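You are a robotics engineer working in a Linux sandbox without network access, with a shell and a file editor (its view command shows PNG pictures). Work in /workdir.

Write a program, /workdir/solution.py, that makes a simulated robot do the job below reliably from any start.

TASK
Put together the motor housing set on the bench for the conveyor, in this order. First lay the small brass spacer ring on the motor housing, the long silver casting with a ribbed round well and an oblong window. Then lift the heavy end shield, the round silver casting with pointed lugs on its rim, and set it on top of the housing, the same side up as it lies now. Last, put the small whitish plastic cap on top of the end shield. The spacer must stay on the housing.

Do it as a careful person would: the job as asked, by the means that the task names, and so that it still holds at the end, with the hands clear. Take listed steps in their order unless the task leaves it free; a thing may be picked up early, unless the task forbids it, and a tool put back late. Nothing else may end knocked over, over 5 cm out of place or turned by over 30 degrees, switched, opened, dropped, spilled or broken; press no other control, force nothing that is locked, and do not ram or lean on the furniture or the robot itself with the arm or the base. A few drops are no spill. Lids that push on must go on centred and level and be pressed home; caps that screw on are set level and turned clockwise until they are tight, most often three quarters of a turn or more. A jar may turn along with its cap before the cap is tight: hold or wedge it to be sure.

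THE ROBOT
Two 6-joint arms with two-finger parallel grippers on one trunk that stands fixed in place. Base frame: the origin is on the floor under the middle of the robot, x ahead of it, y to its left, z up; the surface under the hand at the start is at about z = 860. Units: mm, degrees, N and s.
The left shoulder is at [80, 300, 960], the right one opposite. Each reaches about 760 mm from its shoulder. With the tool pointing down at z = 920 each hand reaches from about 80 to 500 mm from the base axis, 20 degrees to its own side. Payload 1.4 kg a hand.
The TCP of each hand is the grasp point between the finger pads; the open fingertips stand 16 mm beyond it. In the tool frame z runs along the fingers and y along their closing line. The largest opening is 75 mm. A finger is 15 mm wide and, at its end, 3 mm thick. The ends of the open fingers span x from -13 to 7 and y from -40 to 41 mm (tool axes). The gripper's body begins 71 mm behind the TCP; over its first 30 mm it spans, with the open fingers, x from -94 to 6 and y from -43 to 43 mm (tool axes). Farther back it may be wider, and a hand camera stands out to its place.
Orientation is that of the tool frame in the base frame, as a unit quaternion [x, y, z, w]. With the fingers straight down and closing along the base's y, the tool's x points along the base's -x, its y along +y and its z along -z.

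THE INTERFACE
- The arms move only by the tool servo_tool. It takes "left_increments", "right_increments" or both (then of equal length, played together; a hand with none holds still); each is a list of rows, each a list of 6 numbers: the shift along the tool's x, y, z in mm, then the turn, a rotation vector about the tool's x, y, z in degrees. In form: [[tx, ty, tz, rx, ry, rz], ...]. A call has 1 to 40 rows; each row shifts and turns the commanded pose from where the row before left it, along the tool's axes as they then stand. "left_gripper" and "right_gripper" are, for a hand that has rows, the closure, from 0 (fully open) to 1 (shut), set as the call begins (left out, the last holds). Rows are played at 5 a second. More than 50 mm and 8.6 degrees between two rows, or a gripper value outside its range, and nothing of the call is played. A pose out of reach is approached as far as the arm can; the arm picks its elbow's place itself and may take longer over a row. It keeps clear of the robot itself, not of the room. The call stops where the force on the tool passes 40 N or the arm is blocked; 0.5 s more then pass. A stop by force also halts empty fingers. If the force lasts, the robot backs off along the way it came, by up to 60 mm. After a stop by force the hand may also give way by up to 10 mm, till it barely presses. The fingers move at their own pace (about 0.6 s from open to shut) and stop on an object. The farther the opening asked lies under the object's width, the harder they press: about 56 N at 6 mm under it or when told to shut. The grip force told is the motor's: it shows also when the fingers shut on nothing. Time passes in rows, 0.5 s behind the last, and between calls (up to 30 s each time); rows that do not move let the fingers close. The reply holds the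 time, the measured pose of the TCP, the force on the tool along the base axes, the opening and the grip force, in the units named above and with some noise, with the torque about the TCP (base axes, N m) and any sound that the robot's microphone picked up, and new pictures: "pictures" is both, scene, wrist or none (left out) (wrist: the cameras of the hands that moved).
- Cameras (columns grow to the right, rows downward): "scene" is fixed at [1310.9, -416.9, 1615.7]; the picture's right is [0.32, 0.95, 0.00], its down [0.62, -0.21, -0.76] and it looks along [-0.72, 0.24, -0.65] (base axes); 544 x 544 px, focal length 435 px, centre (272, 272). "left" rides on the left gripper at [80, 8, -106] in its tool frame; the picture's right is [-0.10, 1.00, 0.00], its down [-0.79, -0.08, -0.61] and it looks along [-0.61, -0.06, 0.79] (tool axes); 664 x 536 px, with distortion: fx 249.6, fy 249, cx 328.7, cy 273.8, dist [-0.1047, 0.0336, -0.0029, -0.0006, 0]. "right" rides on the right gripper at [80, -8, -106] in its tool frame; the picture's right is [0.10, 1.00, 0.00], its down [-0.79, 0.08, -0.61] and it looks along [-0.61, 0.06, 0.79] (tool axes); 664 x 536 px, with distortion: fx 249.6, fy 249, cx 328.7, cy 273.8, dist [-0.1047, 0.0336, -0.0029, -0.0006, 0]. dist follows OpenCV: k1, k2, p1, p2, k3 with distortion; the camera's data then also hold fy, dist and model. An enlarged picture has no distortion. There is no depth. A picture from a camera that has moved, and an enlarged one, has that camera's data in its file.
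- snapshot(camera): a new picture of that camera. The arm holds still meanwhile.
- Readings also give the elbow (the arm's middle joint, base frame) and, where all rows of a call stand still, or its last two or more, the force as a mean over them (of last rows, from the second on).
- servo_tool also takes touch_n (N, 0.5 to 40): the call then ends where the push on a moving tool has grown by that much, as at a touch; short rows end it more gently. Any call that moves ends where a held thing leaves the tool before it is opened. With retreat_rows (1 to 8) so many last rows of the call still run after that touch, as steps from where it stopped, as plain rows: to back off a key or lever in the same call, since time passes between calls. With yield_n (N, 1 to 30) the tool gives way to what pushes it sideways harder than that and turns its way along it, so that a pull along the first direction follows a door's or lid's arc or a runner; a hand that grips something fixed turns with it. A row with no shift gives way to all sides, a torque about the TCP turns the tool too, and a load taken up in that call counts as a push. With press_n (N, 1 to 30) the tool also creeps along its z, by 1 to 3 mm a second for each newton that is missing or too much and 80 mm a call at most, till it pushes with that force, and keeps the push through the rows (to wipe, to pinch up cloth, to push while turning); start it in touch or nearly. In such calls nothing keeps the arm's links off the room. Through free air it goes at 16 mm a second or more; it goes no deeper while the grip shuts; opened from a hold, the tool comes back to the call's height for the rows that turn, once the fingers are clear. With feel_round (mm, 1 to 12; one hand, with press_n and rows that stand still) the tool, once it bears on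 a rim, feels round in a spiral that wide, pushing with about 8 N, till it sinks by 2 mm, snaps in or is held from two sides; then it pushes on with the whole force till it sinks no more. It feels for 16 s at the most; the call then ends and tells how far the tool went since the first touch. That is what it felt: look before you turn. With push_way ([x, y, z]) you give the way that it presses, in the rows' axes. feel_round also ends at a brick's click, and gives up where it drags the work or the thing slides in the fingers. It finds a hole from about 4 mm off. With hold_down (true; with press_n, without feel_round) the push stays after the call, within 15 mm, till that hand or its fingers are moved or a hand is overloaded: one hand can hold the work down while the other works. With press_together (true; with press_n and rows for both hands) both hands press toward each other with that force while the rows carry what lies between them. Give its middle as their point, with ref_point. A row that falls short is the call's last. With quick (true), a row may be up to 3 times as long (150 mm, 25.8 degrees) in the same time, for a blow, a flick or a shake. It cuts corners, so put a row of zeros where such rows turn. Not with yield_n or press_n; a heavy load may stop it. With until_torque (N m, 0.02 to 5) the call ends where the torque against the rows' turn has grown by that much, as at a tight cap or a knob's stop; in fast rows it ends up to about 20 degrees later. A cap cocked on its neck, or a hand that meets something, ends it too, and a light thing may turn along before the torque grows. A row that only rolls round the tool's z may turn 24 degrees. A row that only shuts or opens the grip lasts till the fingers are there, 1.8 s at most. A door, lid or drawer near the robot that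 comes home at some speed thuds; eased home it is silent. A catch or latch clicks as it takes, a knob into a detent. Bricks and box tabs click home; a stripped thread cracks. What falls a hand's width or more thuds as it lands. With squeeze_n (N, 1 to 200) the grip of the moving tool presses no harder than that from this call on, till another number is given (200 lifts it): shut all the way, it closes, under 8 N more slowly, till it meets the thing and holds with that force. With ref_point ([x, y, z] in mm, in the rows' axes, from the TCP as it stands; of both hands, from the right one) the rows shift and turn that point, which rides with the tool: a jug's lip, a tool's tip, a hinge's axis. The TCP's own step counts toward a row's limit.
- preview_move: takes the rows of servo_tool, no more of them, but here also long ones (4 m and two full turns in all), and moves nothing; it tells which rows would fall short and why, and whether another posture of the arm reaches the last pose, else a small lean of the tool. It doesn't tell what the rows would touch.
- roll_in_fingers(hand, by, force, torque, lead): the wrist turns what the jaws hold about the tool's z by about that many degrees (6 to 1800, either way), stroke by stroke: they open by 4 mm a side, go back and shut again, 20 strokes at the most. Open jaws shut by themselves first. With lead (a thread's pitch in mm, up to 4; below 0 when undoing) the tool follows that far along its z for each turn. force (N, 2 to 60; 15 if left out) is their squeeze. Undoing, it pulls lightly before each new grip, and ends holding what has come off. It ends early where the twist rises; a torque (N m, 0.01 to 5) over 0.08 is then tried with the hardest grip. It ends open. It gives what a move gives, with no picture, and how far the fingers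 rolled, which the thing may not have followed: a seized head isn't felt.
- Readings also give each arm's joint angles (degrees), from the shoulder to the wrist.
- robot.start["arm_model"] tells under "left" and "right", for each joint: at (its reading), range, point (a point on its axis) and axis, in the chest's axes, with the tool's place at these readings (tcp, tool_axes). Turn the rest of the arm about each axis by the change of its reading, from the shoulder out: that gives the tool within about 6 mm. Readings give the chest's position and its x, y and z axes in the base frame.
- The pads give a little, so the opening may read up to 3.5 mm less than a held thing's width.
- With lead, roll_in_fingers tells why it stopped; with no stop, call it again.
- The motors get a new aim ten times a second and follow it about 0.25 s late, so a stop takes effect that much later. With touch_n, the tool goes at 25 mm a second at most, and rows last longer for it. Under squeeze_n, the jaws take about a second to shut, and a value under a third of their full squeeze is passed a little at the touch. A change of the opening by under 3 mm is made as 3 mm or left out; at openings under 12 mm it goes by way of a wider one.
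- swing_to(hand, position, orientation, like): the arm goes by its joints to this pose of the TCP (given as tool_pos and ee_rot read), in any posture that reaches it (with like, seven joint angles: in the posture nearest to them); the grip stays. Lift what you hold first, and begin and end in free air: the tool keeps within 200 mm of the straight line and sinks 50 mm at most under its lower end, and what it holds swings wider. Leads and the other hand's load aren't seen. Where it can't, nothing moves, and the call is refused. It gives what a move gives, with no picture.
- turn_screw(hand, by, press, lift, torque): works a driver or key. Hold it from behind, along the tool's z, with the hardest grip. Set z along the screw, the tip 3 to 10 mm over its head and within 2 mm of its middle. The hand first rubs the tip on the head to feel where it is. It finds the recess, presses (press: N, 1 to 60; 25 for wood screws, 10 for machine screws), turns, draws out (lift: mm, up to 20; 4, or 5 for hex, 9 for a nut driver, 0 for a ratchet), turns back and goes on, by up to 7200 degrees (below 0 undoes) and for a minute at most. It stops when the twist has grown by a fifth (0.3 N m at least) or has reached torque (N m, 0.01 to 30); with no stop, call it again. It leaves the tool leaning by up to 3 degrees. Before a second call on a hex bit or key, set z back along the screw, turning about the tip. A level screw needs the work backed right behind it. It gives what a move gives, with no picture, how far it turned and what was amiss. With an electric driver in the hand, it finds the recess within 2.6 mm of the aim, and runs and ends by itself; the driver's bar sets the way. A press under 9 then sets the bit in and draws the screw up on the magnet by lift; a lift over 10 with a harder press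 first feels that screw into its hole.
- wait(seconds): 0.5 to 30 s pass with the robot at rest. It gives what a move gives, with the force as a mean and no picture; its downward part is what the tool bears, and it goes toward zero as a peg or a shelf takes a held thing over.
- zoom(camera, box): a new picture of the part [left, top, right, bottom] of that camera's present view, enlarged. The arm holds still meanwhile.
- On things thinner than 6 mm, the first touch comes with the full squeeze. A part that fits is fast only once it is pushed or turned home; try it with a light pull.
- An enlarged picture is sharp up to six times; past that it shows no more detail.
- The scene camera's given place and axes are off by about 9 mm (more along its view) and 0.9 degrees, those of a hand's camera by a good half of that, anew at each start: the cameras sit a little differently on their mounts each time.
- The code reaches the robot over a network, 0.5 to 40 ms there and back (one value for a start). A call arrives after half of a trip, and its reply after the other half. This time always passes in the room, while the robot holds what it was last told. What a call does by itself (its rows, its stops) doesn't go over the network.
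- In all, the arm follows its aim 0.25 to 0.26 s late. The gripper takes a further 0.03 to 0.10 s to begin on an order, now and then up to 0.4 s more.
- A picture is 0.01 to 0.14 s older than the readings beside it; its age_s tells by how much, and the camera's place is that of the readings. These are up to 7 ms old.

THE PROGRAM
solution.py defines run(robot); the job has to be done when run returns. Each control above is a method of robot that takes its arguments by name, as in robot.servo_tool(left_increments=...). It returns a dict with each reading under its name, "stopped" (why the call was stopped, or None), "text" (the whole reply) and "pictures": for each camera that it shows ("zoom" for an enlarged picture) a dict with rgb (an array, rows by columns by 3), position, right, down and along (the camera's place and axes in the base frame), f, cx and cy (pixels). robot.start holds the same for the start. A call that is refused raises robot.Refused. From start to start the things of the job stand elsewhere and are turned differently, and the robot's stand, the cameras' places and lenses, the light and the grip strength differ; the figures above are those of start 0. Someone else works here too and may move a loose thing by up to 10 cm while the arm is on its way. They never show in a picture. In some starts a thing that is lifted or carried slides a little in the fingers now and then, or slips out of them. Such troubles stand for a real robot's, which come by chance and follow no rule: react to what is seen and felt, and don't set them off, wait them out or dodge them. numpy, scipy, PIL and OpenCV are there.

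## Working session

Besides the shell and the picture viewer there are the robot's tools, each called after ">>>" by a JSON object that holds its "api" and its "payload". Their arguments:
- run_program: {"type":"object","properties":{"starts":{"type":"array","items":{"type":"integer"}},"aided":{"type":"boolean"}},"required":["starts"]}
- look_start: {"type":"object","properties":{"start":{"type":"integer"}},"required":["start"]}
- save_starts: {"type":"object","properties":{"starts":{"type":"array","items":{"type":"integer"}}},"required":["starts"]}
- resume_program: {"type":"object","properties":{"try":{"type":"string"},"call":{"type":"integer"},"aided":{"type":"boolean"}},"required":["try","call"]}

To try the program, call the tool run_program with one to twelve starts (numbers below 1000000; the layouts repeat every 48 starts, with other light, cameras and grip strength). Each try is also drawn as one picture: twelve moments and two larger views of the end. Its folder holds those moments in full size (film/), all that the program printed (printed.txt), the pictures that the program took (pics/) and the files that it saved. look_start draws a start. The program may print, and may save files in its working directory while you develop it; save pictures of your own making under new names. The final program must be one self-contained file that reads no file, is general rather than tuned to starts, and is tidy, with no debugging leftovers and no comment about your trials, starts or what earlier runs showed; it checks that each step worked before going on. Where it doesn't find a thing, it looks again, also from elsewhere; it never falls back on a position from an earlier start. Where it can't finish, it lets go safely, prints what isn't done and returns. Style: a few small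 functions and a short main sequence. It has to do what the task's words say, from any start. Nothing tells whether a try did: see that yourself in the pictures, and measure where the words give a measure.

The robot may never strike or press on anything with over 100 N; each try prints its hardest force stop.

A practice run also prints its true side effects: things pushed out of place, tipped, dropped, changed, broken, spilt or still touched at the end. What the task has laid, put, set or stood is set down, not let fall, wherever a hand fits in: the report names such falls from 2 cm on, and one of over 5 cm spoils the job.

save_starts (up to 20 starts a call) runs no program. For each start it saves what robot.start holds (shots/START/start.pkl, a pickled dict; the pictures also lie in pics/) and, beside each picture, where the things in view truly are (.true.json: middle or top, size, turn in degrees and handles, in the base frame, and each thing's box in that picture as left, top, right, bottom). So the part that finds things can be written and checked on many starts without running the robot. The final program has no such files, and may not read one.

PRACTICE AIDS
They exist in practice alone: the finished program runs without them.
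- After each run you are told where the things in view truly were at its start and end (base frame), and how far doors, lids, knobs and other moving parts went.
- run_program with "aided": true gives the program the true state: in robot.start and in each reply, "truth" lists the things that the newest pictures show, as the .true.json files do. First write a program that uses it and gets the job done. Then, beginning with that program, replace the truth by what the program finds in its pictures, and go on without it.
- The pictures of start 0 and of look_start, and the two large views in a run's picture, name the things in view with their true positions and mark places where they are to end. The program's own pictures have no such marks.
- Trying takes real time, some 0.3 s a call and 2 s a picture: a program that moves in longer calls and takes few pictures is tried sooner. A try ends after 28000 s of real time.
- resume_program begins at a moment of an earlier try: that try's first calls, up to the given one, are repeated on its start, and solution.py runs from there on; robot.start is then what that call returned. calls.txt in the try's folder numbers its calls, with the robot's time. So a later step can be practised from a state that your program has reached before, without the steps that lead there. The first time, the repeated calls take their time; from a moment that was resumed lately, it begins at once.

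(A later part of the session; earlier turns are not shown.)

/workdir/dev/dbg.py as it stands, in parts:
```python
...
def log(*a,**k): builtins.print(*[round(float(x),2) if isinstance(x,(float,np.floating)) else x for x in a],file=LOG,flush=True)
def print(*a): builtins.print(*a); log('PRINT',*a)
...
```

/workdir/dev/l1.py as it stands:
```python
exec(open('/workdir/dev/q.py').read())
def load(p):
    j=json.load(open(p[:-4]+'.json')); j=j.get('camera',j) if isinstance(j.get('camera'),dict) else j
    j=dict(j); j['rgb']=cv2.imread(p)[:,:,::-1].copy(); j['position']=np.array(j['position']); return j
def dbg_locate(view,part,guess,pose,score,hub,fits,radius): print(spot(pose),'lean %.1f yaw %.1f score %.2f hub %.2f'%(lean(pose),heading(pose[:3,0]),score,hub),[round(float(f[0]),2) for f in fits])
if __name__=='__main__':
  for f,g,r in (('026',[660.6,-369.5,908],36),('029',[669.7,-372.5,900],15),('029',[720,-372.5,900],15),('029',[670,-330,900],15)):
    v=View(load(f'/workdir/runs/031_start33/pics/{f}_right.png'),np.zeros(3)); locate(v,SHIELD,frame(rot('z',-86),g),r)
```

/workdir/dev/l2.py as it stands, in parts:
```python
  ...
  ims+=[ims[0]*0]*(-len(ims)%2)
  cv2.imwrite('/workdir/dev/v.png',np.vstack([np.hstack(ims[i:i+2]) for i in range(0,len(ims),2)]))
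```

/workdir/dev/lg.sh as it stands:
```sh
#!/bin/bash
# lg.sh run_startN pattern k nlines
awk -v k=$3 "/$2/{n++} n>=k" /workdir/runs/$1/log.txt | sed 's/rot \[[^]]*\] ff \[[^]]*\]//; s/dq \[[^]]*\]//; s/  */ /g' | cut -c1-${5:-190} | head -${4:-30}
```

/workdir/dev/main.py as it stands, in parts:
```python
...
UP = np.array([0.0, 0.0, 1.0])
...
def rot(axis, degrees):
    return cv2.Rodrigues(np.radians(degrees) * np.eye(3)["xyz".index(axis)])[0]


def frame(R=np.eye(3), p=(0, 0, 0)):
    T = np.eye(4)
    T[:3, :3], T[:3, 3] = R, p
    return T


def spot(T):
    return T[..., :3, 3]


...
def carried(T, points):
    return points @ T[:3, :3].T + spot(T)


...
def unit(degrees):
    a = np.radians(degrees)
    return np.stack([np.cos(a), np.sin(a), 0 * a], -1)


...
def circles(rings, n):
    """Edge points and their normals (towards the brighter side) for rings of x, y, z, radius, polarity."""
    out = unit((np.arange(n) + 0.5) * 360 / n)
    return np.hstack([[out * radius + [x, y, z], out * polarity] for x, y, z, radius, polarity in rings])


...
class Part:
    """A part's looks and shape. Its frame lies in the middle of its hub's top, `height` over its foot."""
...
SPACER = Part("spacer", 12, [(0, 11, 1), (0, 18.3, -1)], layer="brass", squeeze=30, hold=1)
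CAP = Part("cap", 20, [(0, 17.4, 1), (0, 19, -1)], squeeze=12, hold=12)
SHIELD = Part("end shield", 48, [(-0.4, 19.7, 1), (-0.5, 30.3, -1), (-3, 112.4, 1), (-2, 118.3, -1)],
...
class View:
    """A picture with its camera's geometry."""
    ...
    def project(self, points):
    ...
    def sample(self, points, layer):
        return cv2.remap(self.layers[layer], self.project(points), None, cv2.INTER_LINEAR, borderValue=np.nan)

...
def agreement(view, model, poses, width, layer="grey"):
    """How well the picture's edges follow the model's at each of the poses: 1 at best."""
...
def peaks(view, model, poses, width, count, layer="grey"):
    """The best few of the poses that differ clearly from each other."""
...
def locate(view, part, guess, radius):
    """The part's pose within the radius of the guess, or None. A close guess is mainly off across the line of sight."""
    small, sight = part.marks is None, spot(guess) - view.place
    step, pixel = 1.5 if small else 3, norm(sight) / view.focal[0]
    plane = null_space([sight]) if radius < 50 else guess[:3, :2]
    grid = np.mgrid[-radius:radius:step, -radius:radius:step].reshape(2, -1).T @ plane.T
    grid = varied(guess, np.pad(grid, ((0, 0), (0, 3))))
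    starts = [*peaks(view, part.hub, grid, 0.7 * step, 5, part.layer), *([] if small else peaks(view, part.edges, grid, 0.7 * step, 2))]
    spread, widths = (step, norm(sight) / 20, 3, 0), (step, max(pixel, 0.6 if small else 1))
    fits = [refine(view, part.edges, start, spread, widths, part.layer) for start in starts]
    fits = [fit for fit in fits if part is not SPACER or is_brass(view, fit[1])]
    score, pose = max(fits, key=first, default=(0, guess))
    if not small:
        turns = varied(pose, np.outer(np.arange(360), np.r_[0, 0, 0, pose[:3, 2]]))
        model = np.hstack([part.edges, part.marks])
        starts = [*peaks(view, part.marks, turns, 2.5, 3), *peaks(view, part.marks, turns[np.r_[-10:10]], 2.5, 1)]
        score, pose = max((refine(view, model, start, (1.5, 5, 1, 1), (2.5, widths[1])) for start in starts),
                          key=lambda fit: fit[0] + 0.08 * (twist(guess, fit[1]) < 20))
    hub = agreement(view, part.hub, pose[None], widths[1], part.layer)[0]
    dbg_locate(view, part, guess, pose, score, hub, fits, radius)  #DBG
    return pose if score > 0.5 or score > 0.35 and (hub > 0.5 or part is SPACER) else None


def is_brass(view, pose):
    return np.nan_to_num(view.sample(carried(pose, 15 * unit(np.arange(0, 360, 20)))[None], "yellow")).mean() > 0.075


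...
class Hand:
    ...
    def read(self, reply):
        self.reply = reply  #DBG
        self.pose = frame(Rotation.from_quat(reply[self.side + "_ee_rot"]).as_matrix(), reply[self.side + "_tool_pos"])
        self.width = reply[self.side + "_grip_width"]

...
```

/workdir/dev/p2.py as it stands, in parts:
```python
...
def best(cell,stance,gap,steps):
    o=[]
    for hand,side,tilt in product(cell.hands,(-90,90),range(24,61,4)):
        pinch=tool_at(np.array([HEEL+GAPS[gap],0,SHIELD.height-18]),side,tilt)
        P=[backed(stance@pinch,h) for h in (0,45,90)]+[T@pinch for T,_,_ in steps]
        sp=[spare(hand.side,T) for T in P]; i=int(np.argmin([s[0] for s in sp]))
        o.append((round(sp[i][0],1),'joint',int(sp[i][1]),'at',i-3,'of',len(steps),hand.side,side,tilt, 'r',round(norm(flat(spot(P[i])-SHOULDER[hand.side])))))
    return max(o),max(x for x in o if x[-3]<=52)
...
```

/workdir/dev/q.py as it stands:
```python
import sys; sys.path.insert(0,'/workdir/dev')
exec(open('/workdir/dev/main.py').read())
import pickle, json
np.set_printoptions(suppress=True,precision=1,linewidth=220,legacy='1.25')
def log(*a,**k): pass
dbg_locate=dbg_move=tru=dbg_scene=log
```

```bash
cd /workdir && dev/lg.sh 038_start23 "OFF shield" 4 60 | grep -v "t=" ; ls runs/038_start23
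```

```text
OFF shield [-5.9 -7.3 67. ] 0.51
 TRUTH [('cap', [598.0, 331.0, 870.0], -100.0, 0), ('shield', [634.0, 107.0, 962.0], 174.0, 0), ('housing', [685.0, 119.0, 899.0], -177.0, 0)]
 LOC 24 end shield from [1169. -237. 1622.] at [627.1 96. 975.7] d [ -8.6 5.3 -10.3] lean 0.49 yaw 174.6 score 0.75 hub 0.81 [0.8, 0.2, 0.07, 0.14, 0.17, 0.8, 0.07]
 LOC 25 cap from [1169. -237. 1622.] at [424.3 151.8 893.8] d [ 24.3 -118.2 13.8] lean 11.57 yaw 0.31 score 0.23 hub 0.23 [0.21, 0.21, 0.21, 0.23, 0.19]
 LOC 26 cap from [1169. -237. 1622.] at [358.2 61.9 766.5] d [ -41.8 41.9 -113.5] lean 18.13 yaw -1.36 score 0.27 hub 0.27 [0.26, 0.15, 0.21, 0.27, 0.18]
 LOC 27 cap from [1169. -237. 1622.] at [341.4 608.5 916.3] d [-58.6 88.5 36.3] lean 11.3 yaw 0.25 score 0.08 hub 0.08 [0.06, 0.06, 0.08, 0.06, 0.05]
 LOC 28 cap from [1169. -237. 1622.] at [809.9 285.3 945.9] d [159.9 15.3 65.9] lean 0.92 yaw 0.0 score 0.59 hub 0.59 [0.38, 0.59, 0.27, 0.3, 0.21]
 LOC 29 cap from [1169. -237. 1622.] at [698.4 40.9 862.4] d [ 48.4 20.9 -17.6] lean 10.04 yaw 0.17 score 0.31 hub 0.31 [0.26, 0.29, 0.24, 0.31, 0.25]
 LOC 30 cap from [1169. -237. 1622.] at [ 888. 227.5 1103.9] d [ 238. -292.5 223.9] lean 12.42 yaw 0.67 score 0.2 hub 0.2 [0.17, 0.19, 0.1, 0.2, 0.13]
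 LOC 31 cap from [1169. -237. 1622.] at [ 407. -168.5 976.6] d [ 7. 61.5 96.6] lean 4.04 yaw 0.07 score 0.12 hub 0.12 [0.12, 0.03, 0.1, 0.08, 0.07]
 LOC 32 cap from [1169. -237. 1622.] at [ 745.4 -261.2 932.6] d [ 95.4 -31.2 52.6] lean 16.63 yaw 1.09 score 0.26 hub 0.26 [0.24, 0.26, 0.15, 0.19, 0.16]
 LOC 33 cap from [1169. -237. 1622.] at [ 232.4 -402.9 825.2] d [-167.6 77.1 -54.8] lean 9.91 yaw -0.38 score 0.07 hub 0.07 [0.07, 0.06, 0.07, 0.06, 0.06]
 LOC 34 cap from [1169. -237. 1622.] at [ 650.6 -508.2 886.4] d [ 0.6 -28.2 6.4] lean 2.73 yaw -0.01 score 0.55 hub 0.55 [0.55, 0.31, 0.22, 0.26, 0.24]
OFF cap [ 10.3 -601.3 -106. ]
 TRUTH [('cap', [598.0, 331.0, 870.0], -100.0, 0), ('shield', [634.0, 107.0, 962.0], 174.0, 0), ('housing', [685.0, 119.0, 899.0], -177.0, 0)]
stopover 51.86 [390. 60. 860.] direct inf
PLAN cap 17.6 right 44 -0.24 2.51 [ 646. -510.6 860. ] [390. 60. 860.]
 LOC 35 cap from [ 463. -451. 999.] at [ 636. -513.6 911.6] d [-10. -3.1 31.6] lean 5.59 yaw 0.04 score 0.49 hub 0.49 [0.29, 0.49, 0.3, 0.27, 0.18]
PRINT Trying again: the cap is not where it was.
 LOC 36 end shield from [1169. -237. 1622.] at [627.1 96. 975.8] d [ -8.6 5.3 -10.2] lean 0.48 yaw 174.6 score 0.75 hub 0.81 [0.8, 0.19, 0.24, 0.2, 0.04, 0.8, 0.19]
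 LOC 37 cap from [1169. -237. 1622.] at [ 659.5 -503.5 899.3] d [13.5 7. 19.3] lean 2.54 yaw -0.05 score 0.56 hub 0.56 [0.56, 0.26, 0.18, 0.2, 0.19]
OFF cap [ 10.2 -601.4 -106. ]
 TRUTH [('cap', [598.0, 331.0, 870.0], -100.0, 0), ('shield', [634.0, 107.0, 962.0], 174.0, 0), ('housing', [685.0, 119.0, 899.0], -177.0, 0)]
stopover 53.53 [420. -60. 860.] direct inf
PLAN cap 19.27 right 44 -10.22 -3.69 [ 645.9 -510.7 860. ] [420. -60. 860.]
 LOC 38 cap from [ 476. -420. 1001.] at [ 662.1 -521.8 898.1] d [ 16.2 -11.2 18.1] lean 10.3 yaw 0.22 score 0.38 hub 0.38 [0.28, 0.38, 0.26, 0.24, 0.17]
PRINT Trying again: the cap is not where it was.
 LOC 39 end shield from [1169. -237. 1622.] at [627.1 96. 975.8] d [ -8.6 5.3 -10.2] lean 0.48 yaw 174.59 score 0.74 hub 0.81 [0.8, 0.19, 0.14, 0.14, 0.18, 0.8, 0.19]
 LOC 40 cap from [1169. -237. 1622.] at [ 660.9 -502.8 901.3] d [15. 7.9 21.3] lean 2.3 yaw -0.02 score 0.56 hub 0.56 [0.56, 0.26, 0.18, 0.2, 0.32]
OFF cap [ 10.1 -601.4 -106. ]
 TRUTH [('cap', [598.0, 331.0, 870.0], -100.0, 0), ('shield', [634.0, 107.0, 962.0], 174.0, 0), ('housing', [685.0, 119.0, 899.0], -177.0, 0)]
stopover 53.53 [420. -30. 860.] direct inf
PLAN cap 19.27 right 44 9.78 3.13 [ 645.8 -510.6 860. ] [420. -30. 860.]
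 LOC 41 cap from [ 456. -484. 999.] at [ 638.7 -513.5 909.5] d [-7.1 -2.8 29.5] lean 5.75 yaw 0.04 score 0.49 hub 0.49 [0.49, 0.3, 0.3, 0.32, 0.14]
PRINT Trying again: the cap is not where it was.
 LOC 42 end shield from [1169. -237. 1622.] at [627.1 96.1 975.7] d [ -8.6 5.3 -10.3] lean 0.48 yaw 174.59 score 0.75 hub 0.81 [0.8, 0.19, 0.23, 0.23, 0.2, 0.8, 0.19]
 LOC 43 cap from [1169. -237. 1622.] at [ 660.4 -503.1 900.6] d [14.6 7.6 20.6] lean 2.37 yaw -0.03 score 0.56 hub 0.56 [0.56, 0.26, 0.18, 0.2, 0.31]
OFF cap [ 10.2 -601.4 -106. ]
 TRUTH [('cap', [598.0, 331.0, 870.0], -100.0, 0), ('shield', [634.0, 107.0, 962.0], 174.0, 0), ('housing', [685.0, 119.0, 899.0], -177.0, 0)]
calls.txt
film
film.png
loc016.pkl
loc019.pkl
loc022.pkl
loc025.pkl
loc026.pkl
loc027.pkl
loc029.pkl
loc030.pkl
loc031.pkl
loc032.pkl
loc033.pkl
loc034.pkl
loc035.pkl
loc038.pkl
loc041.pkl
loc044.pkl
loc047.pkl
loc050.pkl
loc053.pkl
loc056.pkl
loc059.pkl
log.txt
pics
printed.txt
solution.py
```

```bash
cd /workdir && cat > dev/mkset.py <<'E'
# rebuild the small-part looks of the runs as a test set
exec(open('/workdir/dev/l1.py').read().split("def dbg_locate")[0])
import glob,ast
def arr(s): return np.array(s.split(),float)
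out=[]
for d in sorted(glob.glob('/workdir/runs/03[678]_*')):
    L=open(d+'/log.txt').read().split('\n'); pics=sorted(glob.glob(d+'/pics/*_zoom.png')); meta=[]
    for p in pics:
        j=json.load(open(p[:-4]+'.json')); j=j.get('camera',j) if isinstance(j.get('camera'),dict) else j; meta.append(j)
    k=0; truth={}; items=[]
    for i,l in enumerate(L):
        m=re.match(r' LOC (\d+) (.*?) from \[(.*?)\] at \[(.*?)\] d \[(.*?)\].*score (\S+)',l)
        if not m: continue
        n,name,fr,at,dd,score=int(m[1]),m[2],arr(m[3]),arr(m[4]),arr(m[5]),float(m[6]); g=at-dd
        scene=fr[2]>1350
        if not scene and name not in('cap','spacer'): continue
        for kk in range(k,len(pics)):
            j=meta[kk]; c=fr-np.array(j['position'])
            if norm(c)>(60 if scene else 20): continue
            v=(g-fr)@np.array([j['right'],j['down'],j['along']]).T; px=v[:2]/v[2]*j['f']+[j['cx'],j['cy']]
            size=np.array([544,544] if scene else [664,536])
            if (np.abs(px-size/2)<size*(0.08 if scene else 0.16)).all() or (kk==k and scene and (np.abs(px-size/2)<size*0.6).all()):
                k=kk+1
                if name in('cap','spacer'): items.append(dict(run=d.split('/')[-1],n=n,name=name,pic=pics[kk],corr=c,guess=g,at=at,score=score,scene=scene,line=i))
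                break
    # truth: nearest TRUTH line naming the part (after for scene, before for hand)
    for it in items:
        rng=range(it['line'],len(L)) if it['scene'] else range(it['line'],-1,-1)
        for i in rng:
            if 'TRUTH' in L[i]:
                t={x[0]:x[1] for x in ast.literal_eval(L[i].split('TRUTH')[1].strip())}
                it['truth']=t.get(it['name']); break
    out+=items
pickle.dump(out,open('/workdir/dev/set.pkl','wb'))
from collections import Counter
print(Counter((i['name'],i['scene'],i['score']>0.5) for i in out))
E
python3 dev/mkset.py; grep -h "LOC.* \(cap\|spacer\) " runs/03[678]*/log.txt | wc -l
```

```text
Counter({('cap', True, False): 147, ('spacer', True, True): 87, ('cap', False, True): 79, ('spacer', False, True): 75, ('cap', True, True): 69, ('spacer', True, False): 41, ('spacer', False, False): 13, ('cap', False, False): 10})
601
```

```bash
cd /workdir && cat > dev/crops.py <<'E'
exec(open('/workdir/dev/l1.py').read().split("def dbg_locate")[0])
S=pickle.load(open('/workdir/dev/set.pkl','rb'))
def crop(it,r=40,n=150,at=None):
    j=load(it['pic']); v=View(j,it['corr']); at=it['at'] if at is None else at
    c=v.project(at); h=r*v.focal[0]/((at-v.place)@v.axes[2])
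    M=np.array([[n/2/h,0,n/2-c[0]*n/2/h],[0,n/2/h,n/2-c[1]*n/2/h]],float)
    im=cv2.warpAffine(j['rgb'][:,:,::-1].copy(),M,(n,n),flags=cv2.INTER_AREA)
    cv2.putText(im,f"{it['run'][1:3]}/{it['run'][9:]} {it['n']} {it['score']:.2f}",(2,n-4),0,0.4,(0,0,255),1); return im
def sheet(ims,cols=10):
    ims=ims+[ims[0]*0]*(-len(ims)%cols)
    cv2.imwrite('/workdir/dev/v.png',np.vstack([np.hstack(ims[i:i+cols]) for i in range(0,len(ims),cols)]))
if __name__=='__main__':
    name,scene,lo,hi=sys.argv[1],sys.argv[2]=='s',float(sys.argv[3]),float(sys.argv[4])
    sheet([crop(i) for i in S if i['name']==name and i['scene']==scene and lo<=i['score']<hi][:90])
E
python3 dev/crops.py cap s 0.4 1
```

```text
(no output)
```

View /workdir/dev/v.png

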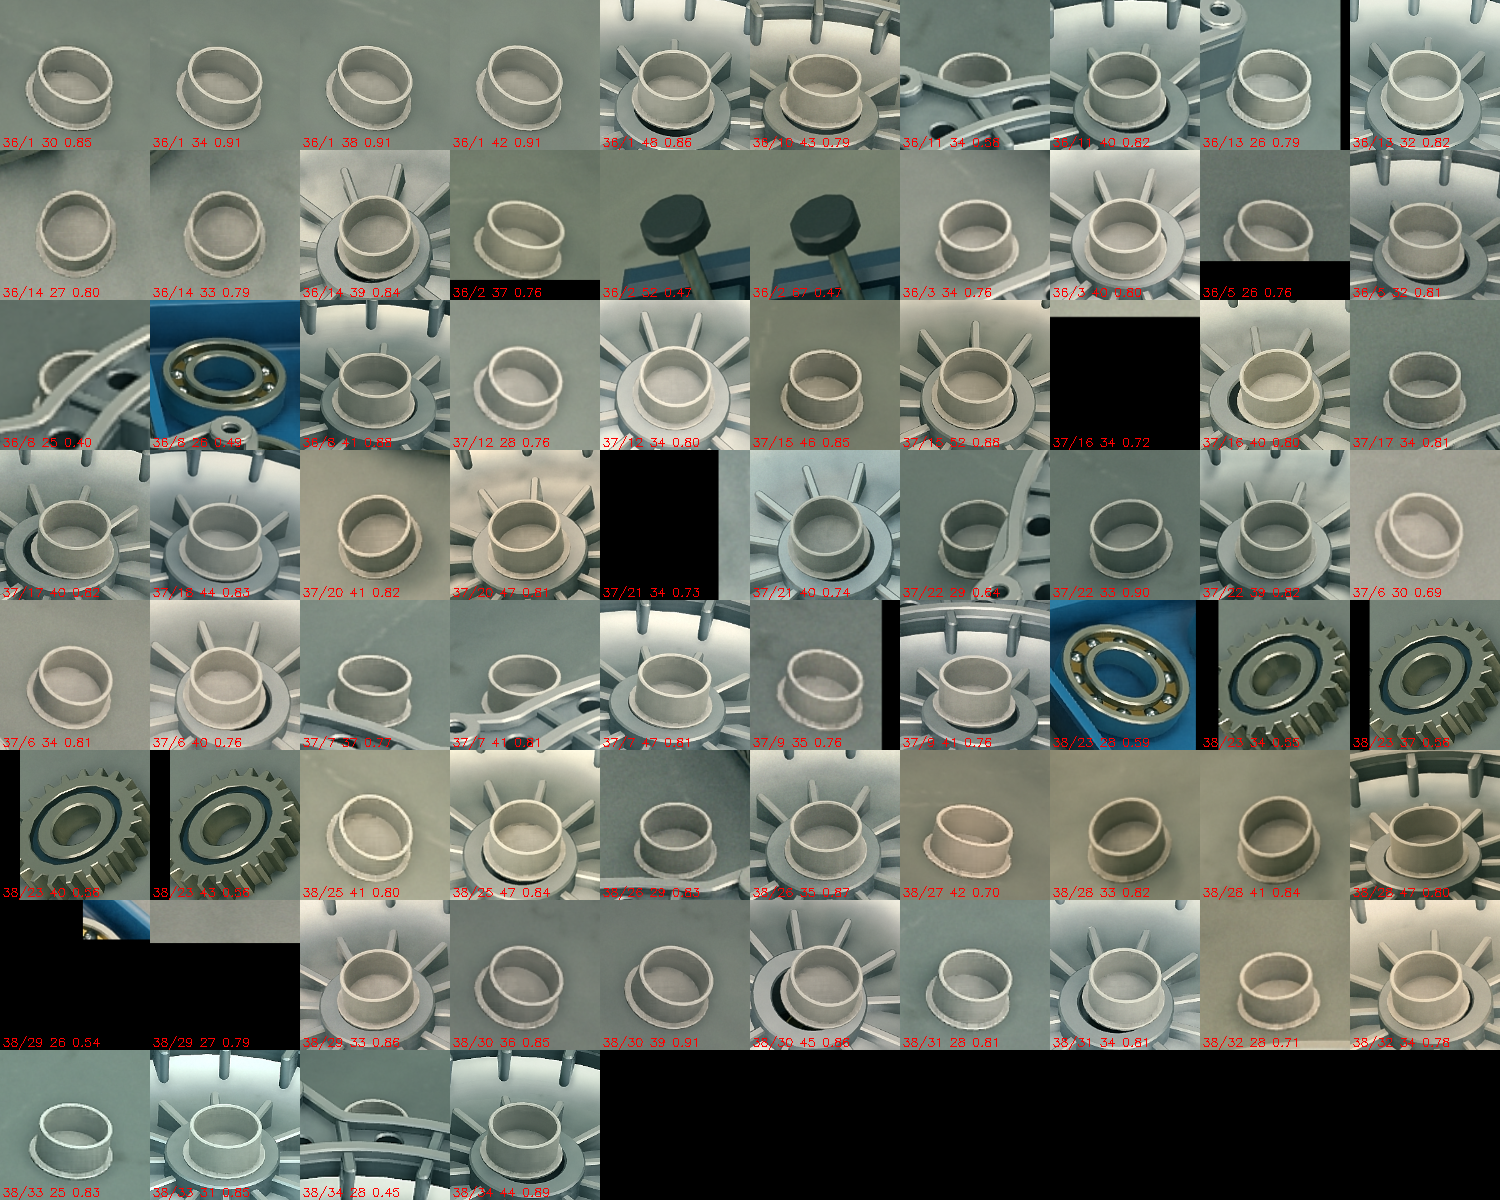

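```bash
cd /workdir && python3 dev/crops.py cap h 0 1
```

```text
(no output)
```

View /workdir/dev/v.png

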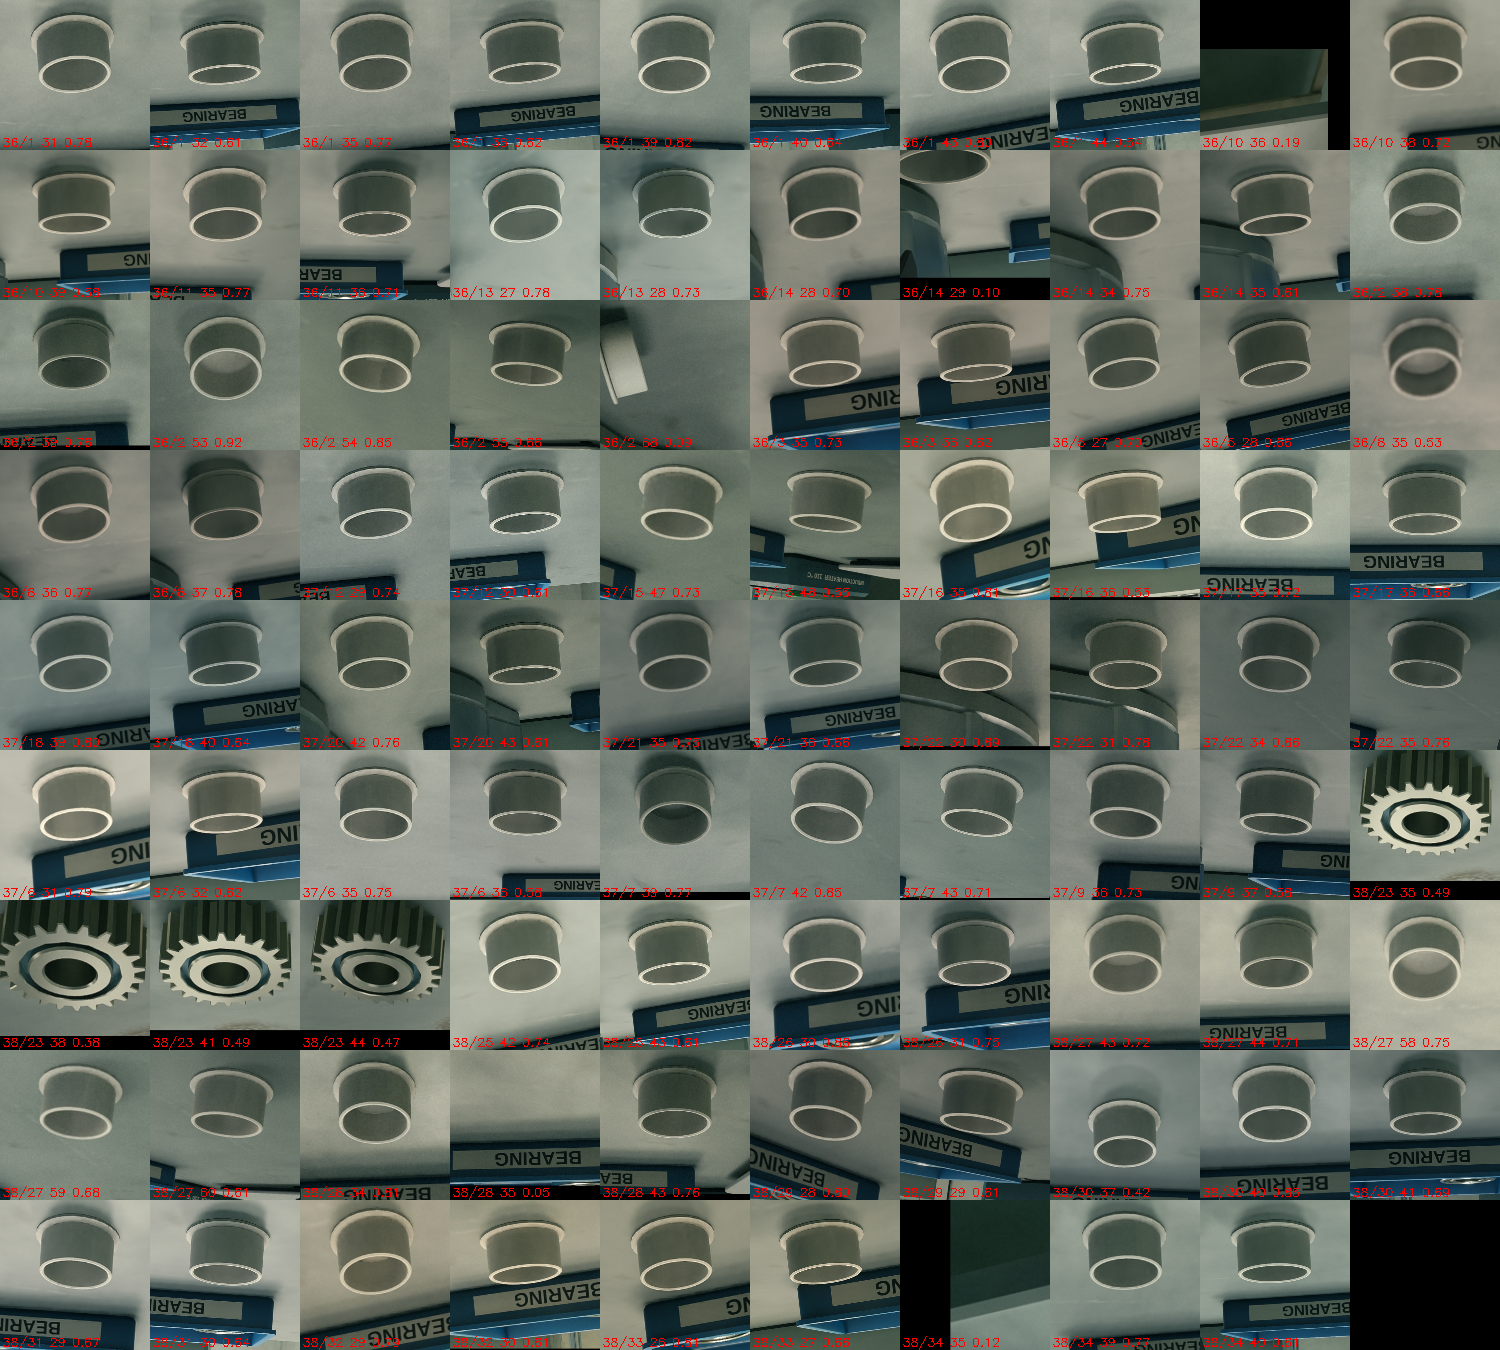

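```bash
cd /workdir && cat > dev/feat.py <<'E'
exec(open('/workdir/dev/l1.py').read().split("def dbg_locate")[0])
S=pickle.load(open('/workdir/dev/set.pkl','rb'))
last={}
def dbg_locate(view,part,guess,pose,score,hub,fits,radius): last.update(pose=pose,score=score,fits=fits)
def is_brass(v,p): return True
name=sys.argv[1]; part={'cap':CAP,'spacer':SPACER}[name]; out=[]
for it in S:
    if it['name']!=name: continue
    v=View(load(it['pic']),it['corr']); g=frame(p=it['at'] if it['score']>0.3 else it['guess'])
    locate(v,part,g,15 if it['score']>0.3 else (130 if it['scene'] else 48))
    out.append((it,[(float(s),p) for s,p in last['fits']]))
pickle.dump(out,open(f'/workdir/dev/fits_{name}.pkl','wb'))
E
(time python3 dev/feat.py cap) 2>&1 | tail -3 & (time python3 dev/feat.py spacer) 2>&1 | tail -3; wait
```

```text
real	0m54.356s
user	0m52.907s
sys	0m1.055s
real	1m30.413s
user	1m28.520s
sys	0m0.929s
```

```bash
cd /workdir && cat > dev/feat2.py <<'E'
exec(open('/workdir/dev/l1.py').read().split("def dbg_locate")[0])
name=sys.argv[1]; part={'cap':CAP,'spacer':SPACER}[name]
F=pickle.load(open(f'/workdir/dev/fits_{name}.pkl','rb')); rows=[]
for it,fits in F:
    v=View(load(it['pic']),it['corr']); done=[]
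    for s,p in sorted(fits,key=lambda f:-f[0]):
        if s<0.33 or any(norm(v.project(spot(p))-d)<8 for d in done): continue
        done.append(v.project(spot(p)))
        w=max(norm(spot(p)-v.place)/v.focal[0],0.6)
        e=[agreement(v,part.edges[:,k:k+32],p[None],w,part.layer)[0] for k in (0,32)]
        ring=lambda r,z=0: r*unit(np.arange(0,360,15))+UP*z
        if name=='cap':
            P=carried(p,np.vstack([ring(r) for r in (4,9,13)]))[None]
            g=v.sample(P,'grey'); y=v.sample(P,'yellow'); f=[np.nanquantile(g,.9)-np.nanquantile(g,.1),np.nanmedian(y)]
        else:
            y=np.nan_to_num(v.sample(carried(p,ring(15))[None],'yellow')); y2=np.nan_to_num(v.sample(carried(p,np.vstack([ring(r,z) for r,z in((15,0),(13,-4),(13,-8),(18,-3),(18,-7))]))[None],'yellow'))
            f=[y.mean(),y2.mean(),np.quantile(y2,.5),np.quantile(y2,.8)]
        t=it.get('truth'); ok=None if t is None else norm(v.project(np.add(t,[0,0,part.height/2]))-v.project(spot(p)))*norm(spot(p)-v.place)/v.focal[0]<(32 if it['scene'] else 25)
        rows.append((it,s,p,e,f,ok))
pickle.dump(rows,open(f'/workdir/dev/rows_{name}.pkl','wb'))
for scene in (True,False):
  for ok in (True,False,None):
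    R=[r for r in rows if r[0]['scene']==scene and r[5]==ok]
    if not R: continue
    A=np.array([[r[1],*r[3],*r[4]] for r in R]); np.set_printoptions(precision=2)
    print('scene' if scene else 'hand',ok,len(R)); print(np.quantile(A,[0,.05,.5,.95,1],axis=0))
E
python3 dev/feat2.py cap; python3 dev/feat2.py spacer
```

```text
scene True 122
[[ 0.33  0.11  0.25  0.12 -0.03]
 [ 0.35  0.21  0.36  0.2  -0.01]
 [ 0.63  0.64  0.65  0.4   0.02]
 [ 0.89  0.89  0.89  0.64  0.04]
 [ 0.91  0.91  0.94  0.88  0.05]]
scene False 10
[[ 0.35  0.13  0.14  0.02 -0.54]
 [ 0.35  0.13  0.15  0.14 -0.52]
 [ 0.55  0.39  0.66  0.61 -0.17]
 [ 0.64  0.62  0.99  0.98  0.04]
 [ 0.69  0.64  0.99  1.05  0.04]]
scene None 1
[[ 0.34  0.54  0.15  0.03 -0.14]
 [ 0.34  0.54  0.15  0.03 -0.14]
 [ 0.34  0.54  0.15  0.03 -0.14]
 [ 0.34  0.54  0.15  0.03 -0.14]
 [ 0.34  0.54  0.15  0.03 -0.14]]
hand True 132
[[ 0.34  0.26  0.11  0.04 -0.05]
 [ 0.35  0.35  0.29  0.07 -0.04]
 [ 0.59  0.61  0.56  0.13 -0.01]
 [ 0.81  0.86  0.85  0.5   0.02]
 [ 0.86  0.95  0.89  0.86  0.03]]
hand False 27
[[ 0.35  0.02  0.22  0.05 -0.04]
 [ 0.37  0.04  0.34  0.09 -0.03]
 [ 0.43  0.41  0.49  0.14 -0.  ]
 [ 0.87  0.86  0.94  1.53  0.04]
 [ 0.92  0.91  0.96  1.79  0.04]]
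scene True 179
[[ 0.33  0.05  0.14 -0.03 -0.05 -0.05  0.  ]
 [ 0.34  0.22  0.33  0.05  0.05  0.    0.25]
 [ 0.55  0.51  0.64  0.24  0.2   0.24  0.37]
 [ 0.85  0.87  0.9   0.4   0.39  0.4   0.43]
 [ 0.99  0.99  0.97  0.41  0.41  0.41  0.45]]
scene False 70
[[ 0.33 -0.03  0.13 -0.33 -0.19 -0.12 -0.02]
 [ 0.34  0.23  0.17 -0.06 -0.08 -0.08 -0.02]
 [ 0.4   0.48  0.31 -0.03 -0.04 -0.02  0.  ]
 [ 0.49  0.63  0.69  0.04  0.02  0.02  0.07]
 [ 0.66  0.65  0.88  0.39  0.39  0.39  0.44]]
hand True 123
[[ 0.33  0.08  0.02 -0.06 -0.01 -0.06 -0.  ]
 [ 0.34  0.13  0.2   0.03  0.04 -0.01  0.24]
 [ 0.57  0.66  0.61  0.3   0.3   0.31  0.36]
 [ 0.92  0.93  0.93  0.37  0.37  0.37  0.4 ]
 [ 0.98  0.98  0.98  0.4   0.38  0.4   0.42]]
hand False 13
[[ 0.33  0.16 -0.03 -0.14 -0.15 -0.05 -0.01]
 [ 0.33  0.16  0.   -0.14 -0.12 -0.04 -0.01]
 [ 0.39  0.55  0.37 -0.    0.    0.    0.01]
 [ 0.7   0.92  0.73  0.26  0.27  0.34  0.4 ]
 [ 0.89  0.97  0.89  0.26  0.33  0.37  0.42]]
```

```bash
cd /workdir && cat > dev/feat3.py <<'E'
exec(open('/workdir/dev/crops.py').read().split("if __name__")[0])
name=sys.argv[1]; part={'cap':CAP,'spacer':SPACER}[name]
R=pickle.load(open(f'/workdir/dev/rows_{name}.pkl','rb')); ims=[]
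for it,s,p,e,f,ok in R:
    if eval(sys.argv[2]):
        j=load(it['pic']); v=View(j,it['corr']); n=150; at=spot(p); c=v.project(at); h=40*v.focal[0]/((at-v.place)@v.axes[2])
        im=crop({**it,'score':s},at=at)
        for q in (v.project(carried(p,part.edges[0,32::2]))-c)*n/2/h+n/2: cv2.circle(im,(int(q[0]),int(q[1])),1,(0,0,255),-1)
        cv2.putText(im,' '.join(f'{x:.2f}'.replace('0.','.') for x in [*e,*f[-2:]]),(2,12),0,0.4,(0,255,255),1); ims.append(im)
print(len(ims)); sheet(ims[:70])
E
python3 dev/feat3.py cap "(not ok) or (0.42<s<0.56) or (s>0.5 and f[0]>0.55)"
```

```text
105
```

View /workdir/dev/v.png

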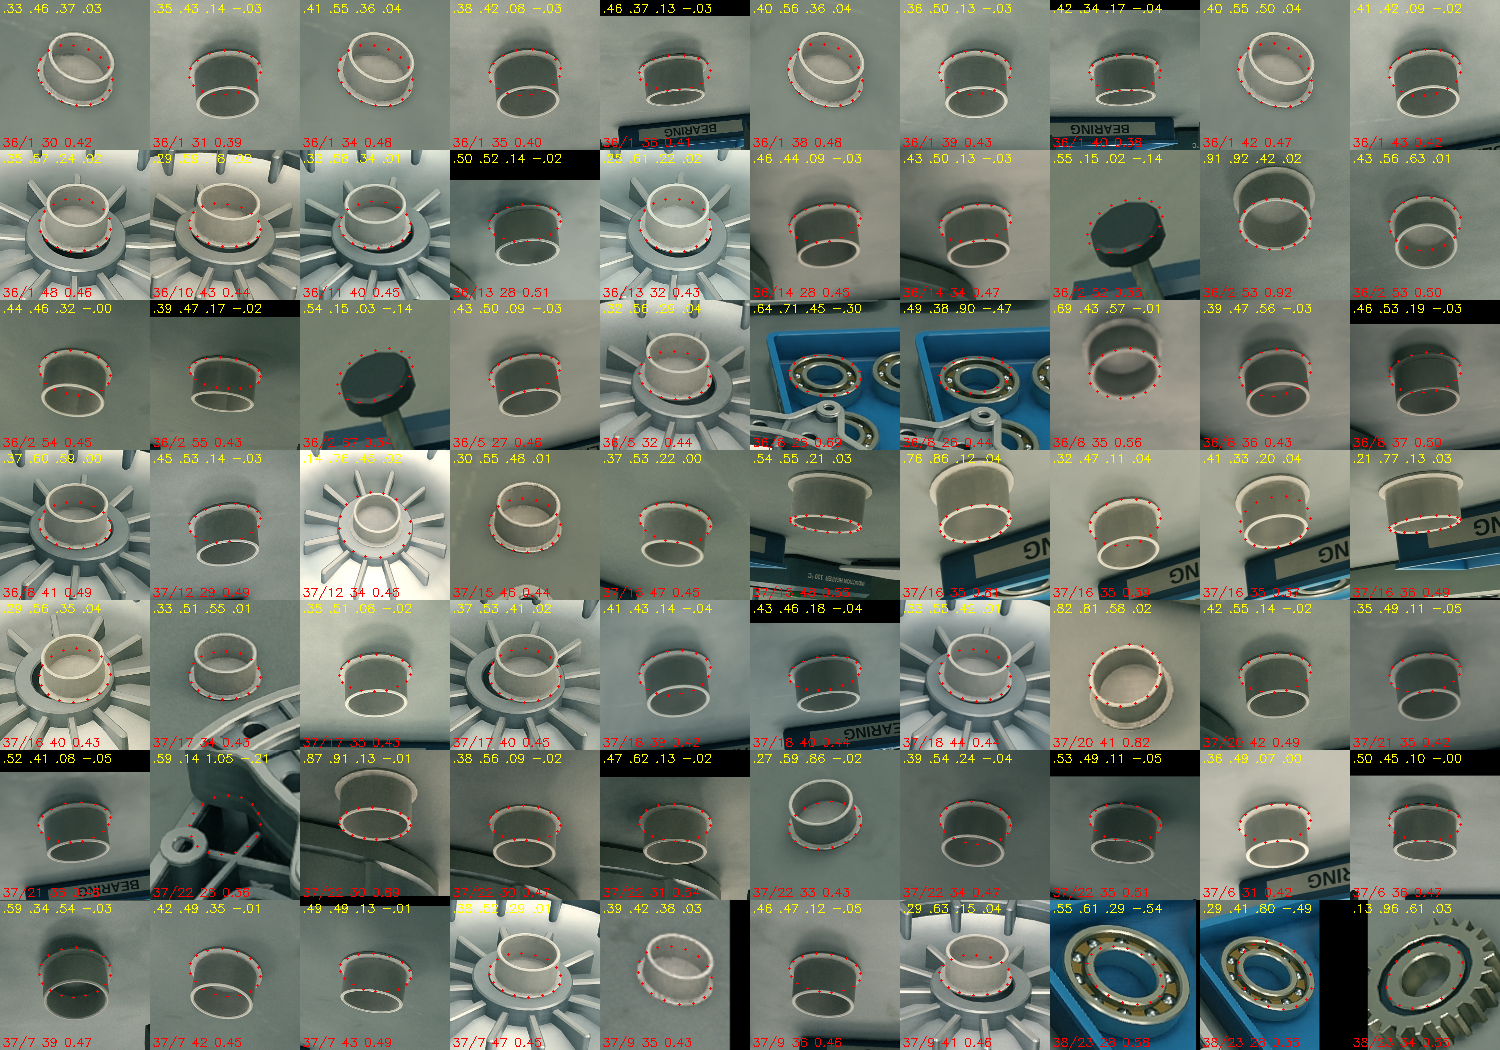

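```bash
cd /workdir && cat > dev/capfit.py <<'E'
exec(open('/workdir/dev/l1.py').read().split("def dbg_locate")[0])
R=pickle.load(open('/workdir/dev/rows_cap.pkl','rb'))
R=[r for r in R if r[1]>0.68 and r[4][1]>-0.1]
V=[(View(load(r[0]['pic']),r[0]['corr']),r[2],r[0]['scene']) for r in R[::2]]
np.set_printoptions(precision=2)
for pol,rs in ((1,np.arange(18,21,.5)),(-1,np.arange(20.5,24,.5))):
  for sc in (True,False):
    print(pol,sc,rs)
    for z in (-16,-17,-18,-19,-20,-21):
        print(z,np.array([np.mean([agreement(v,circles([(0,0,z,r,pol)],32),frame(p=spot(p))[None] if 0 else p[None],0.7)[0] for v,p,s in V if s==sc]) for r in rs]))
E
python3 dev/capfit.py
```

```text
1 True [18.  18.5 19.  19.5 20.  20.5]
-16 [0.03 0.17 0.33 0.44 0.44 0.32]
-17 [0.03 0.3  0.45 0.48 0.39 0.24]
-18 [0.1  0.28 0.38 0.37 0.27 0.22]
-19 [0.18 0.19 0.19 0.2  0.19 0.1 ]
-20 [ 0.18  0.16  0.11  0.04 -0.08 -0.21]
-21 [ 0.12  0.07 -0.02 -0.14 -0.23 -0.26]
1 False [18.  18.5 19.  19.5 20.  20.5]
-16 [0.14 0.2  0.28 0.35 0.37 0.31]
-17 [0.16 0.3  0.42 0.47 0.46 0.38]
-18 [0.31 0.43 0.49 0.48 0.4  0.29]
-19 [0.39 0.39 0.35 0.29 0.2  0.03]
-20 [ 0.31  0.24  0.12 -0.02 -0.14 -0.21]
-21 [ 0.04 -0.02 -0.05  0.02  0.08  0.14]
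-1 True [20.5 21.  21.5 22.  22.5 23.  23.5]
-16 [-0.32 -0.16 -0.04  0.03  0.07  0.13  0.17]
-17 [-0.24 -0.14 -0.03  0.13  0.3   0.31  0.21]
-18 [-0.22 -0.17  0.14  0.42  0.44  0.28 -0.02]
-19 [-0.1   0.13  0.34  0.41  0.27  0.03 -0.1 ]
-20 [ 0.21  0.29  0.27  0.15  0.05 -0.01 -0.08]
-21 [ 0.26  0.2   0.11  0.04  0.01 -0.02 -0.07]
-1 False [20.5 21.  21.5 22.  22.5 23.  23.5]
-16 [-0.31 -0.26 -0.22 -0.17 -0.13 -0.08 -0.02]
-17 [-0.38 -0.27 -0.13 -0.01  0.07  0.15  0.19]
-18 [-0.29 -0.18  0.05  0.35  0.38  0.29  0.01]
-19 [-0.03  0.17  0.33  0.37  0.02 -0.24 -0.26]
-20 [ 0.21  0.11 -0.05 -0.19 -0.2  -0.15 -0.12]
-21 [-0.14 -0.17 -0.17 -0.16 -0.14 -0.11 -0.08]
```

```bash
cd /workdir && cp dev/main.py dev/main_038.py && python3 - <<'E'
s=open('dev/main.py').read()
s=s.replace('''CAP = Part("cap", 20, [(0, 17.4, 1), (0, 19, -1)], squeeze=12, hold=12)''','''CAP = Part("cap", 20, [(0, 17.4, 1), (0, 19, -1), (-17.5, 19.3, 1), (-18.2, 22.2, -1)], squeeze=12, hold=12)''')
s=s.replace('''*([] if small else peaks(view, part.edges, grid, 0.7 * step, 2))]''','''*peaks(view, part.edges, grid, 0.7 * step, 2)]''')
s=s.replace('''    return np.nan_to_num(view.sample(carried(pose, 15 * unit(np.arange(0, 360, 20)))[None], "yellow")).mean() > 0.075''','''    body = circles([(0, 0, z, radius, 0) for z in (0, -4, -8) for radius in (13, 17)], 24)[:1]
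    return np.quantile(np.nan_to_num(view.sample(carried(pose, body), "yellow")), 0.8) > 0.16''')
open('dev/main.py','w').write(s)
E
cat > dev/rob.py <<'E'
exec(open('/workdir/dev/l1.py').read().split("def dbg_locate")[0])
name=sys.argv[1]; part={'cap':CAP,'spacer':SPACER}[name]
R=pickle.load(open(f'/workdir/dev/rows_{name}.pkl','rb')); best={}
for r in R:
    k=(r[0]['run'],r[0]['n'])
    if k not in best or r[1]>best[k][1]: best[k]=r
last={}
def dbg_locate(view,part,guess,pose,score,hub,fits,radius): last.update(pose=pose,score=score,hub=hub)
rng=np.random.default_rng(int(sys.argv[2])); out=[]
for k,(it,s,p,e,f,ok) in best.items():
    v=View(load(it['pic']),it['corr']); sight=(spot(p)-v.place)/norm(spot(p)-v.place)
    close=norm(spot(p)-v.place)<185
    g=frame(rot('x',rng.normal()*2.5)@rot('y',rng.normal()*2.5),spot(p)+rng.uniform(-8,8,3)+sight*rng.uniform(-1,1)*(8 if close else 30 if it['scene'] else 22))
    r=locate(v,part,g,15 if close else 45)
    d=spot(last['pose'])-spot(p); al=d@sight
    out.append((k,it['scene'],s,last['score'],last['hub'],r is not None,norm(d-al*sight),al,f[-1]))
for o in out:
    if o[3]<0.47 or o[6]>2 or o[2]<0.53 or (not o[1] and abs(o[7])>3): print(o[0],'scene' if o[1] else 'hand',*[f'{x:.2f}' for x in o[2:]])
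for sc in (True,False): print(sc,np.quantile([o[3] for o in out if o[1]==sc and o[2]>0.55],[0,.05,.25,.5,1]).round(2).tolist())
E
python3 dev/rob.py cap 0 > /tmp/a.txt & python3 dev/rob.py spacer 0 > /tmp/b.txt; wait; cat /tmp/a.txt; echo; cat /tmp/b.txt
```

```text
('036_start11', 34) scene 0.60 0.30 0.60 0.00 0.05 15.81 -0.00
('036_start2', 39) hand 0.76 0.51 0.70 1.00 0.23 -3.14 -0.03
('036_start2', 52) scene 0.35 0.32 0.15 0.00 3.00 26.44 -0.14
('036_start2', 67) scene 0.34 0.32 0.15 0.00 3.03 27.91 -0.14
('036_start8', 25) scene 0.41 0.25 0.34 0.00 1.33 -71.32 0.02
('036_start8', 26) scene 0.69 0.44 0.10 0.00 15.26 107.24 -0.30
('036_start8', 35) hand 0.56 0.45 0.55 1.00 0.08 3.15 -0.01
('037_start16', 36) hand 0.49 0.52 0.53 1.00 0.08 -0.48 0.03
('037_start17', 36) hand 0.66 0.57 0.63 1.00 0.04 -3.12 -0.01
('037_start18', 28) scene 0.35 0.26 0.06 0.00 12.07 -105.86 -0.01
('037_start22', 26) scene 0.36 0.24 0.05 0.00 9.07 156.30 -0.21
('037_start22', 29) scene 0.64 0.46 0.63 1.00 0.07 5.74 -0.03
('038_start23', 28) scene 0.58 0.39 0.16 0.00 11.55 141.48 -0.54
('038_start23', 34) scene 0.55 0.34 0.38 0.00 1.64 98.48 0.03
('038_start23', 35) hand 0.49 0.28 0.49 0.00 0.20 1.10 -0.00
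('038_start23', 37) scene 0.56 0.31 0.56 0.00 0.10 -8.48 0.04
('038_start23', 40) scene 0.56 0.28 0.55 0.00 0.21 12.85 0.03
('038_start23', 41) hand 0.49 0.23 0.20 0.00 4.21 -17.18 0.00
('038_start23', 43) scene 0.56 0.21 0.16 0.00 4.39 -32.64 0.03
('038_start23', 44) hand 0.47 0.25 0.46 0.00 0.11 -0.61 -0.02
('038_start25', 43) hand 0.52 0.54 0.60 1.00 0.12 -1.09 0.01
('038_start27', 44) hand 0.69 0.52 0.67 1.00 0.17 -3.30 -0.02
('038_start27', 46) scene 0.34 0.25 0.32 0.00 2.59 -222.86 0.00
('038_start31', 30) hand 0.42 0.53 0.61 1.00 0.07 -3.01 -0.01
('038_start32', 30) hand 0.49 0.56 0.61 1.00 0.09 0.60 0.02
('038_start34', 28) scene 0.44 0.29 0.43 0.00 0.51 -26.65 -0.03
True [0.21, 0.33, 0.59, 0.64, 0.73]
False [0.45, 0.52, 0.56, 0.61, 0.75]

('036_start10', 6) scene 0.44 0.00 0.09 0.00 11.45 9.41 -0.02
('036_start2', 7) hand 0.50 0.50 0.50 1.00 0.00 -0.14 0.41
('036_start2', 12) hand 0.47 0.48 0.48 1.00 0.25 4.65 0.39
('036_start2', 16) scene 0.65 0.00 0.06 0.00 6.77 -17.46 0.17
('036_start2', 19) scene 0.35 0.00 -0.05 0.00 4.13 4.64 0.05
('036_start2', 20) scene 0.60 0.62 0.62 1.00 20.78 -142.59 0.41
('036_start3', 7) scene 0.47 0.00 -0.04 0.00 10.26 -21.61 0.04
('037_start15', 10) hand 0.50 0.50 0.50 1.00 0.01 1.69 0.38
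('037_start15', 13) scene 0.38 0.00 0.20 0.00 7.46 6.93 -0.00
('037_start18', 6) scene 0.43 0.00 -0.00 0.00 6.36 -20.41 -0.00
('037_start18', 7) scene 0.47 0.00 -0.00 0.00 5.08 -7.70 0.01
('037_start19', 7) scene 0.43 0.00 -0.04 0.00 6.00 -5.63 0.00
('037_start19', 19) scene 0.33 0.00 0.12 0.00 5.92 3.75 0.00
('037_start20', 8) hand 0.37 0.00 -0.21 0.00 5.01 6.32 -0.01
('037_start20', 12) scene 0.37 0.00 0.03 0.00 3.18 13.54 0.03
('037_start21', 7) scene 0.47 0.00 -0.27 0.00 9.30 12.19 0.00
('037_start22', 8) hand 0.49 0.49 0.49 1.00 0.05 0.34 0.39
('037_start7', 10) hand 0.39 0.62 0.62 1.00 7.96 -47.44 0.38
('037_start9', 12) scene 0.55 0.51 0.51 1.00 2.26 96.37 0.41
('038_start24', 6) scene 0.37 0.00 0.07 0.00 7.36 11.87 0.01
('038_start24', 7) scene 0.41 0.00 0.13 0.00 9.32 4.14 0.01
('038_start25', 7) scene 0.45 0.00 -0.11 0.00 8.18 -10.15 -0.02
('038_start25', 9) scene 0.49 0.00 -0.24 0.00 7.70 -34.42 0.03
('038_start25', 12) hand 0.41 0.58 0.58 1.00 5.19 70.74 0.32
('038_start25', 16) scene 0.45 0.00 0.25 0.00 2.08 0.10 -0.02
('038_start25', 18) scene 0.49 0.50 0.50 1.00 0.07 1.97 0.07
('038_start25', 21) hand 0.51 0.53 0.53 1.00 0.68 -7.01 0.38
('038_start27', 7) scene 0.44 0.00 -0.18 0.00 4.08 -18.71 -0.00
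('038_start27', 22) hand 0.50 0.50 0.50 1.00 0.01 0.02 0.39
('038_start30', 8) hand 0.54 0.00 -0.08 0.00 5.82 20.28 0.01
True [0.0, 0.57, 0.66, 0.7, 0.99]
False [0.55, 0.56, 0.59, 0.74, 0.98]
```

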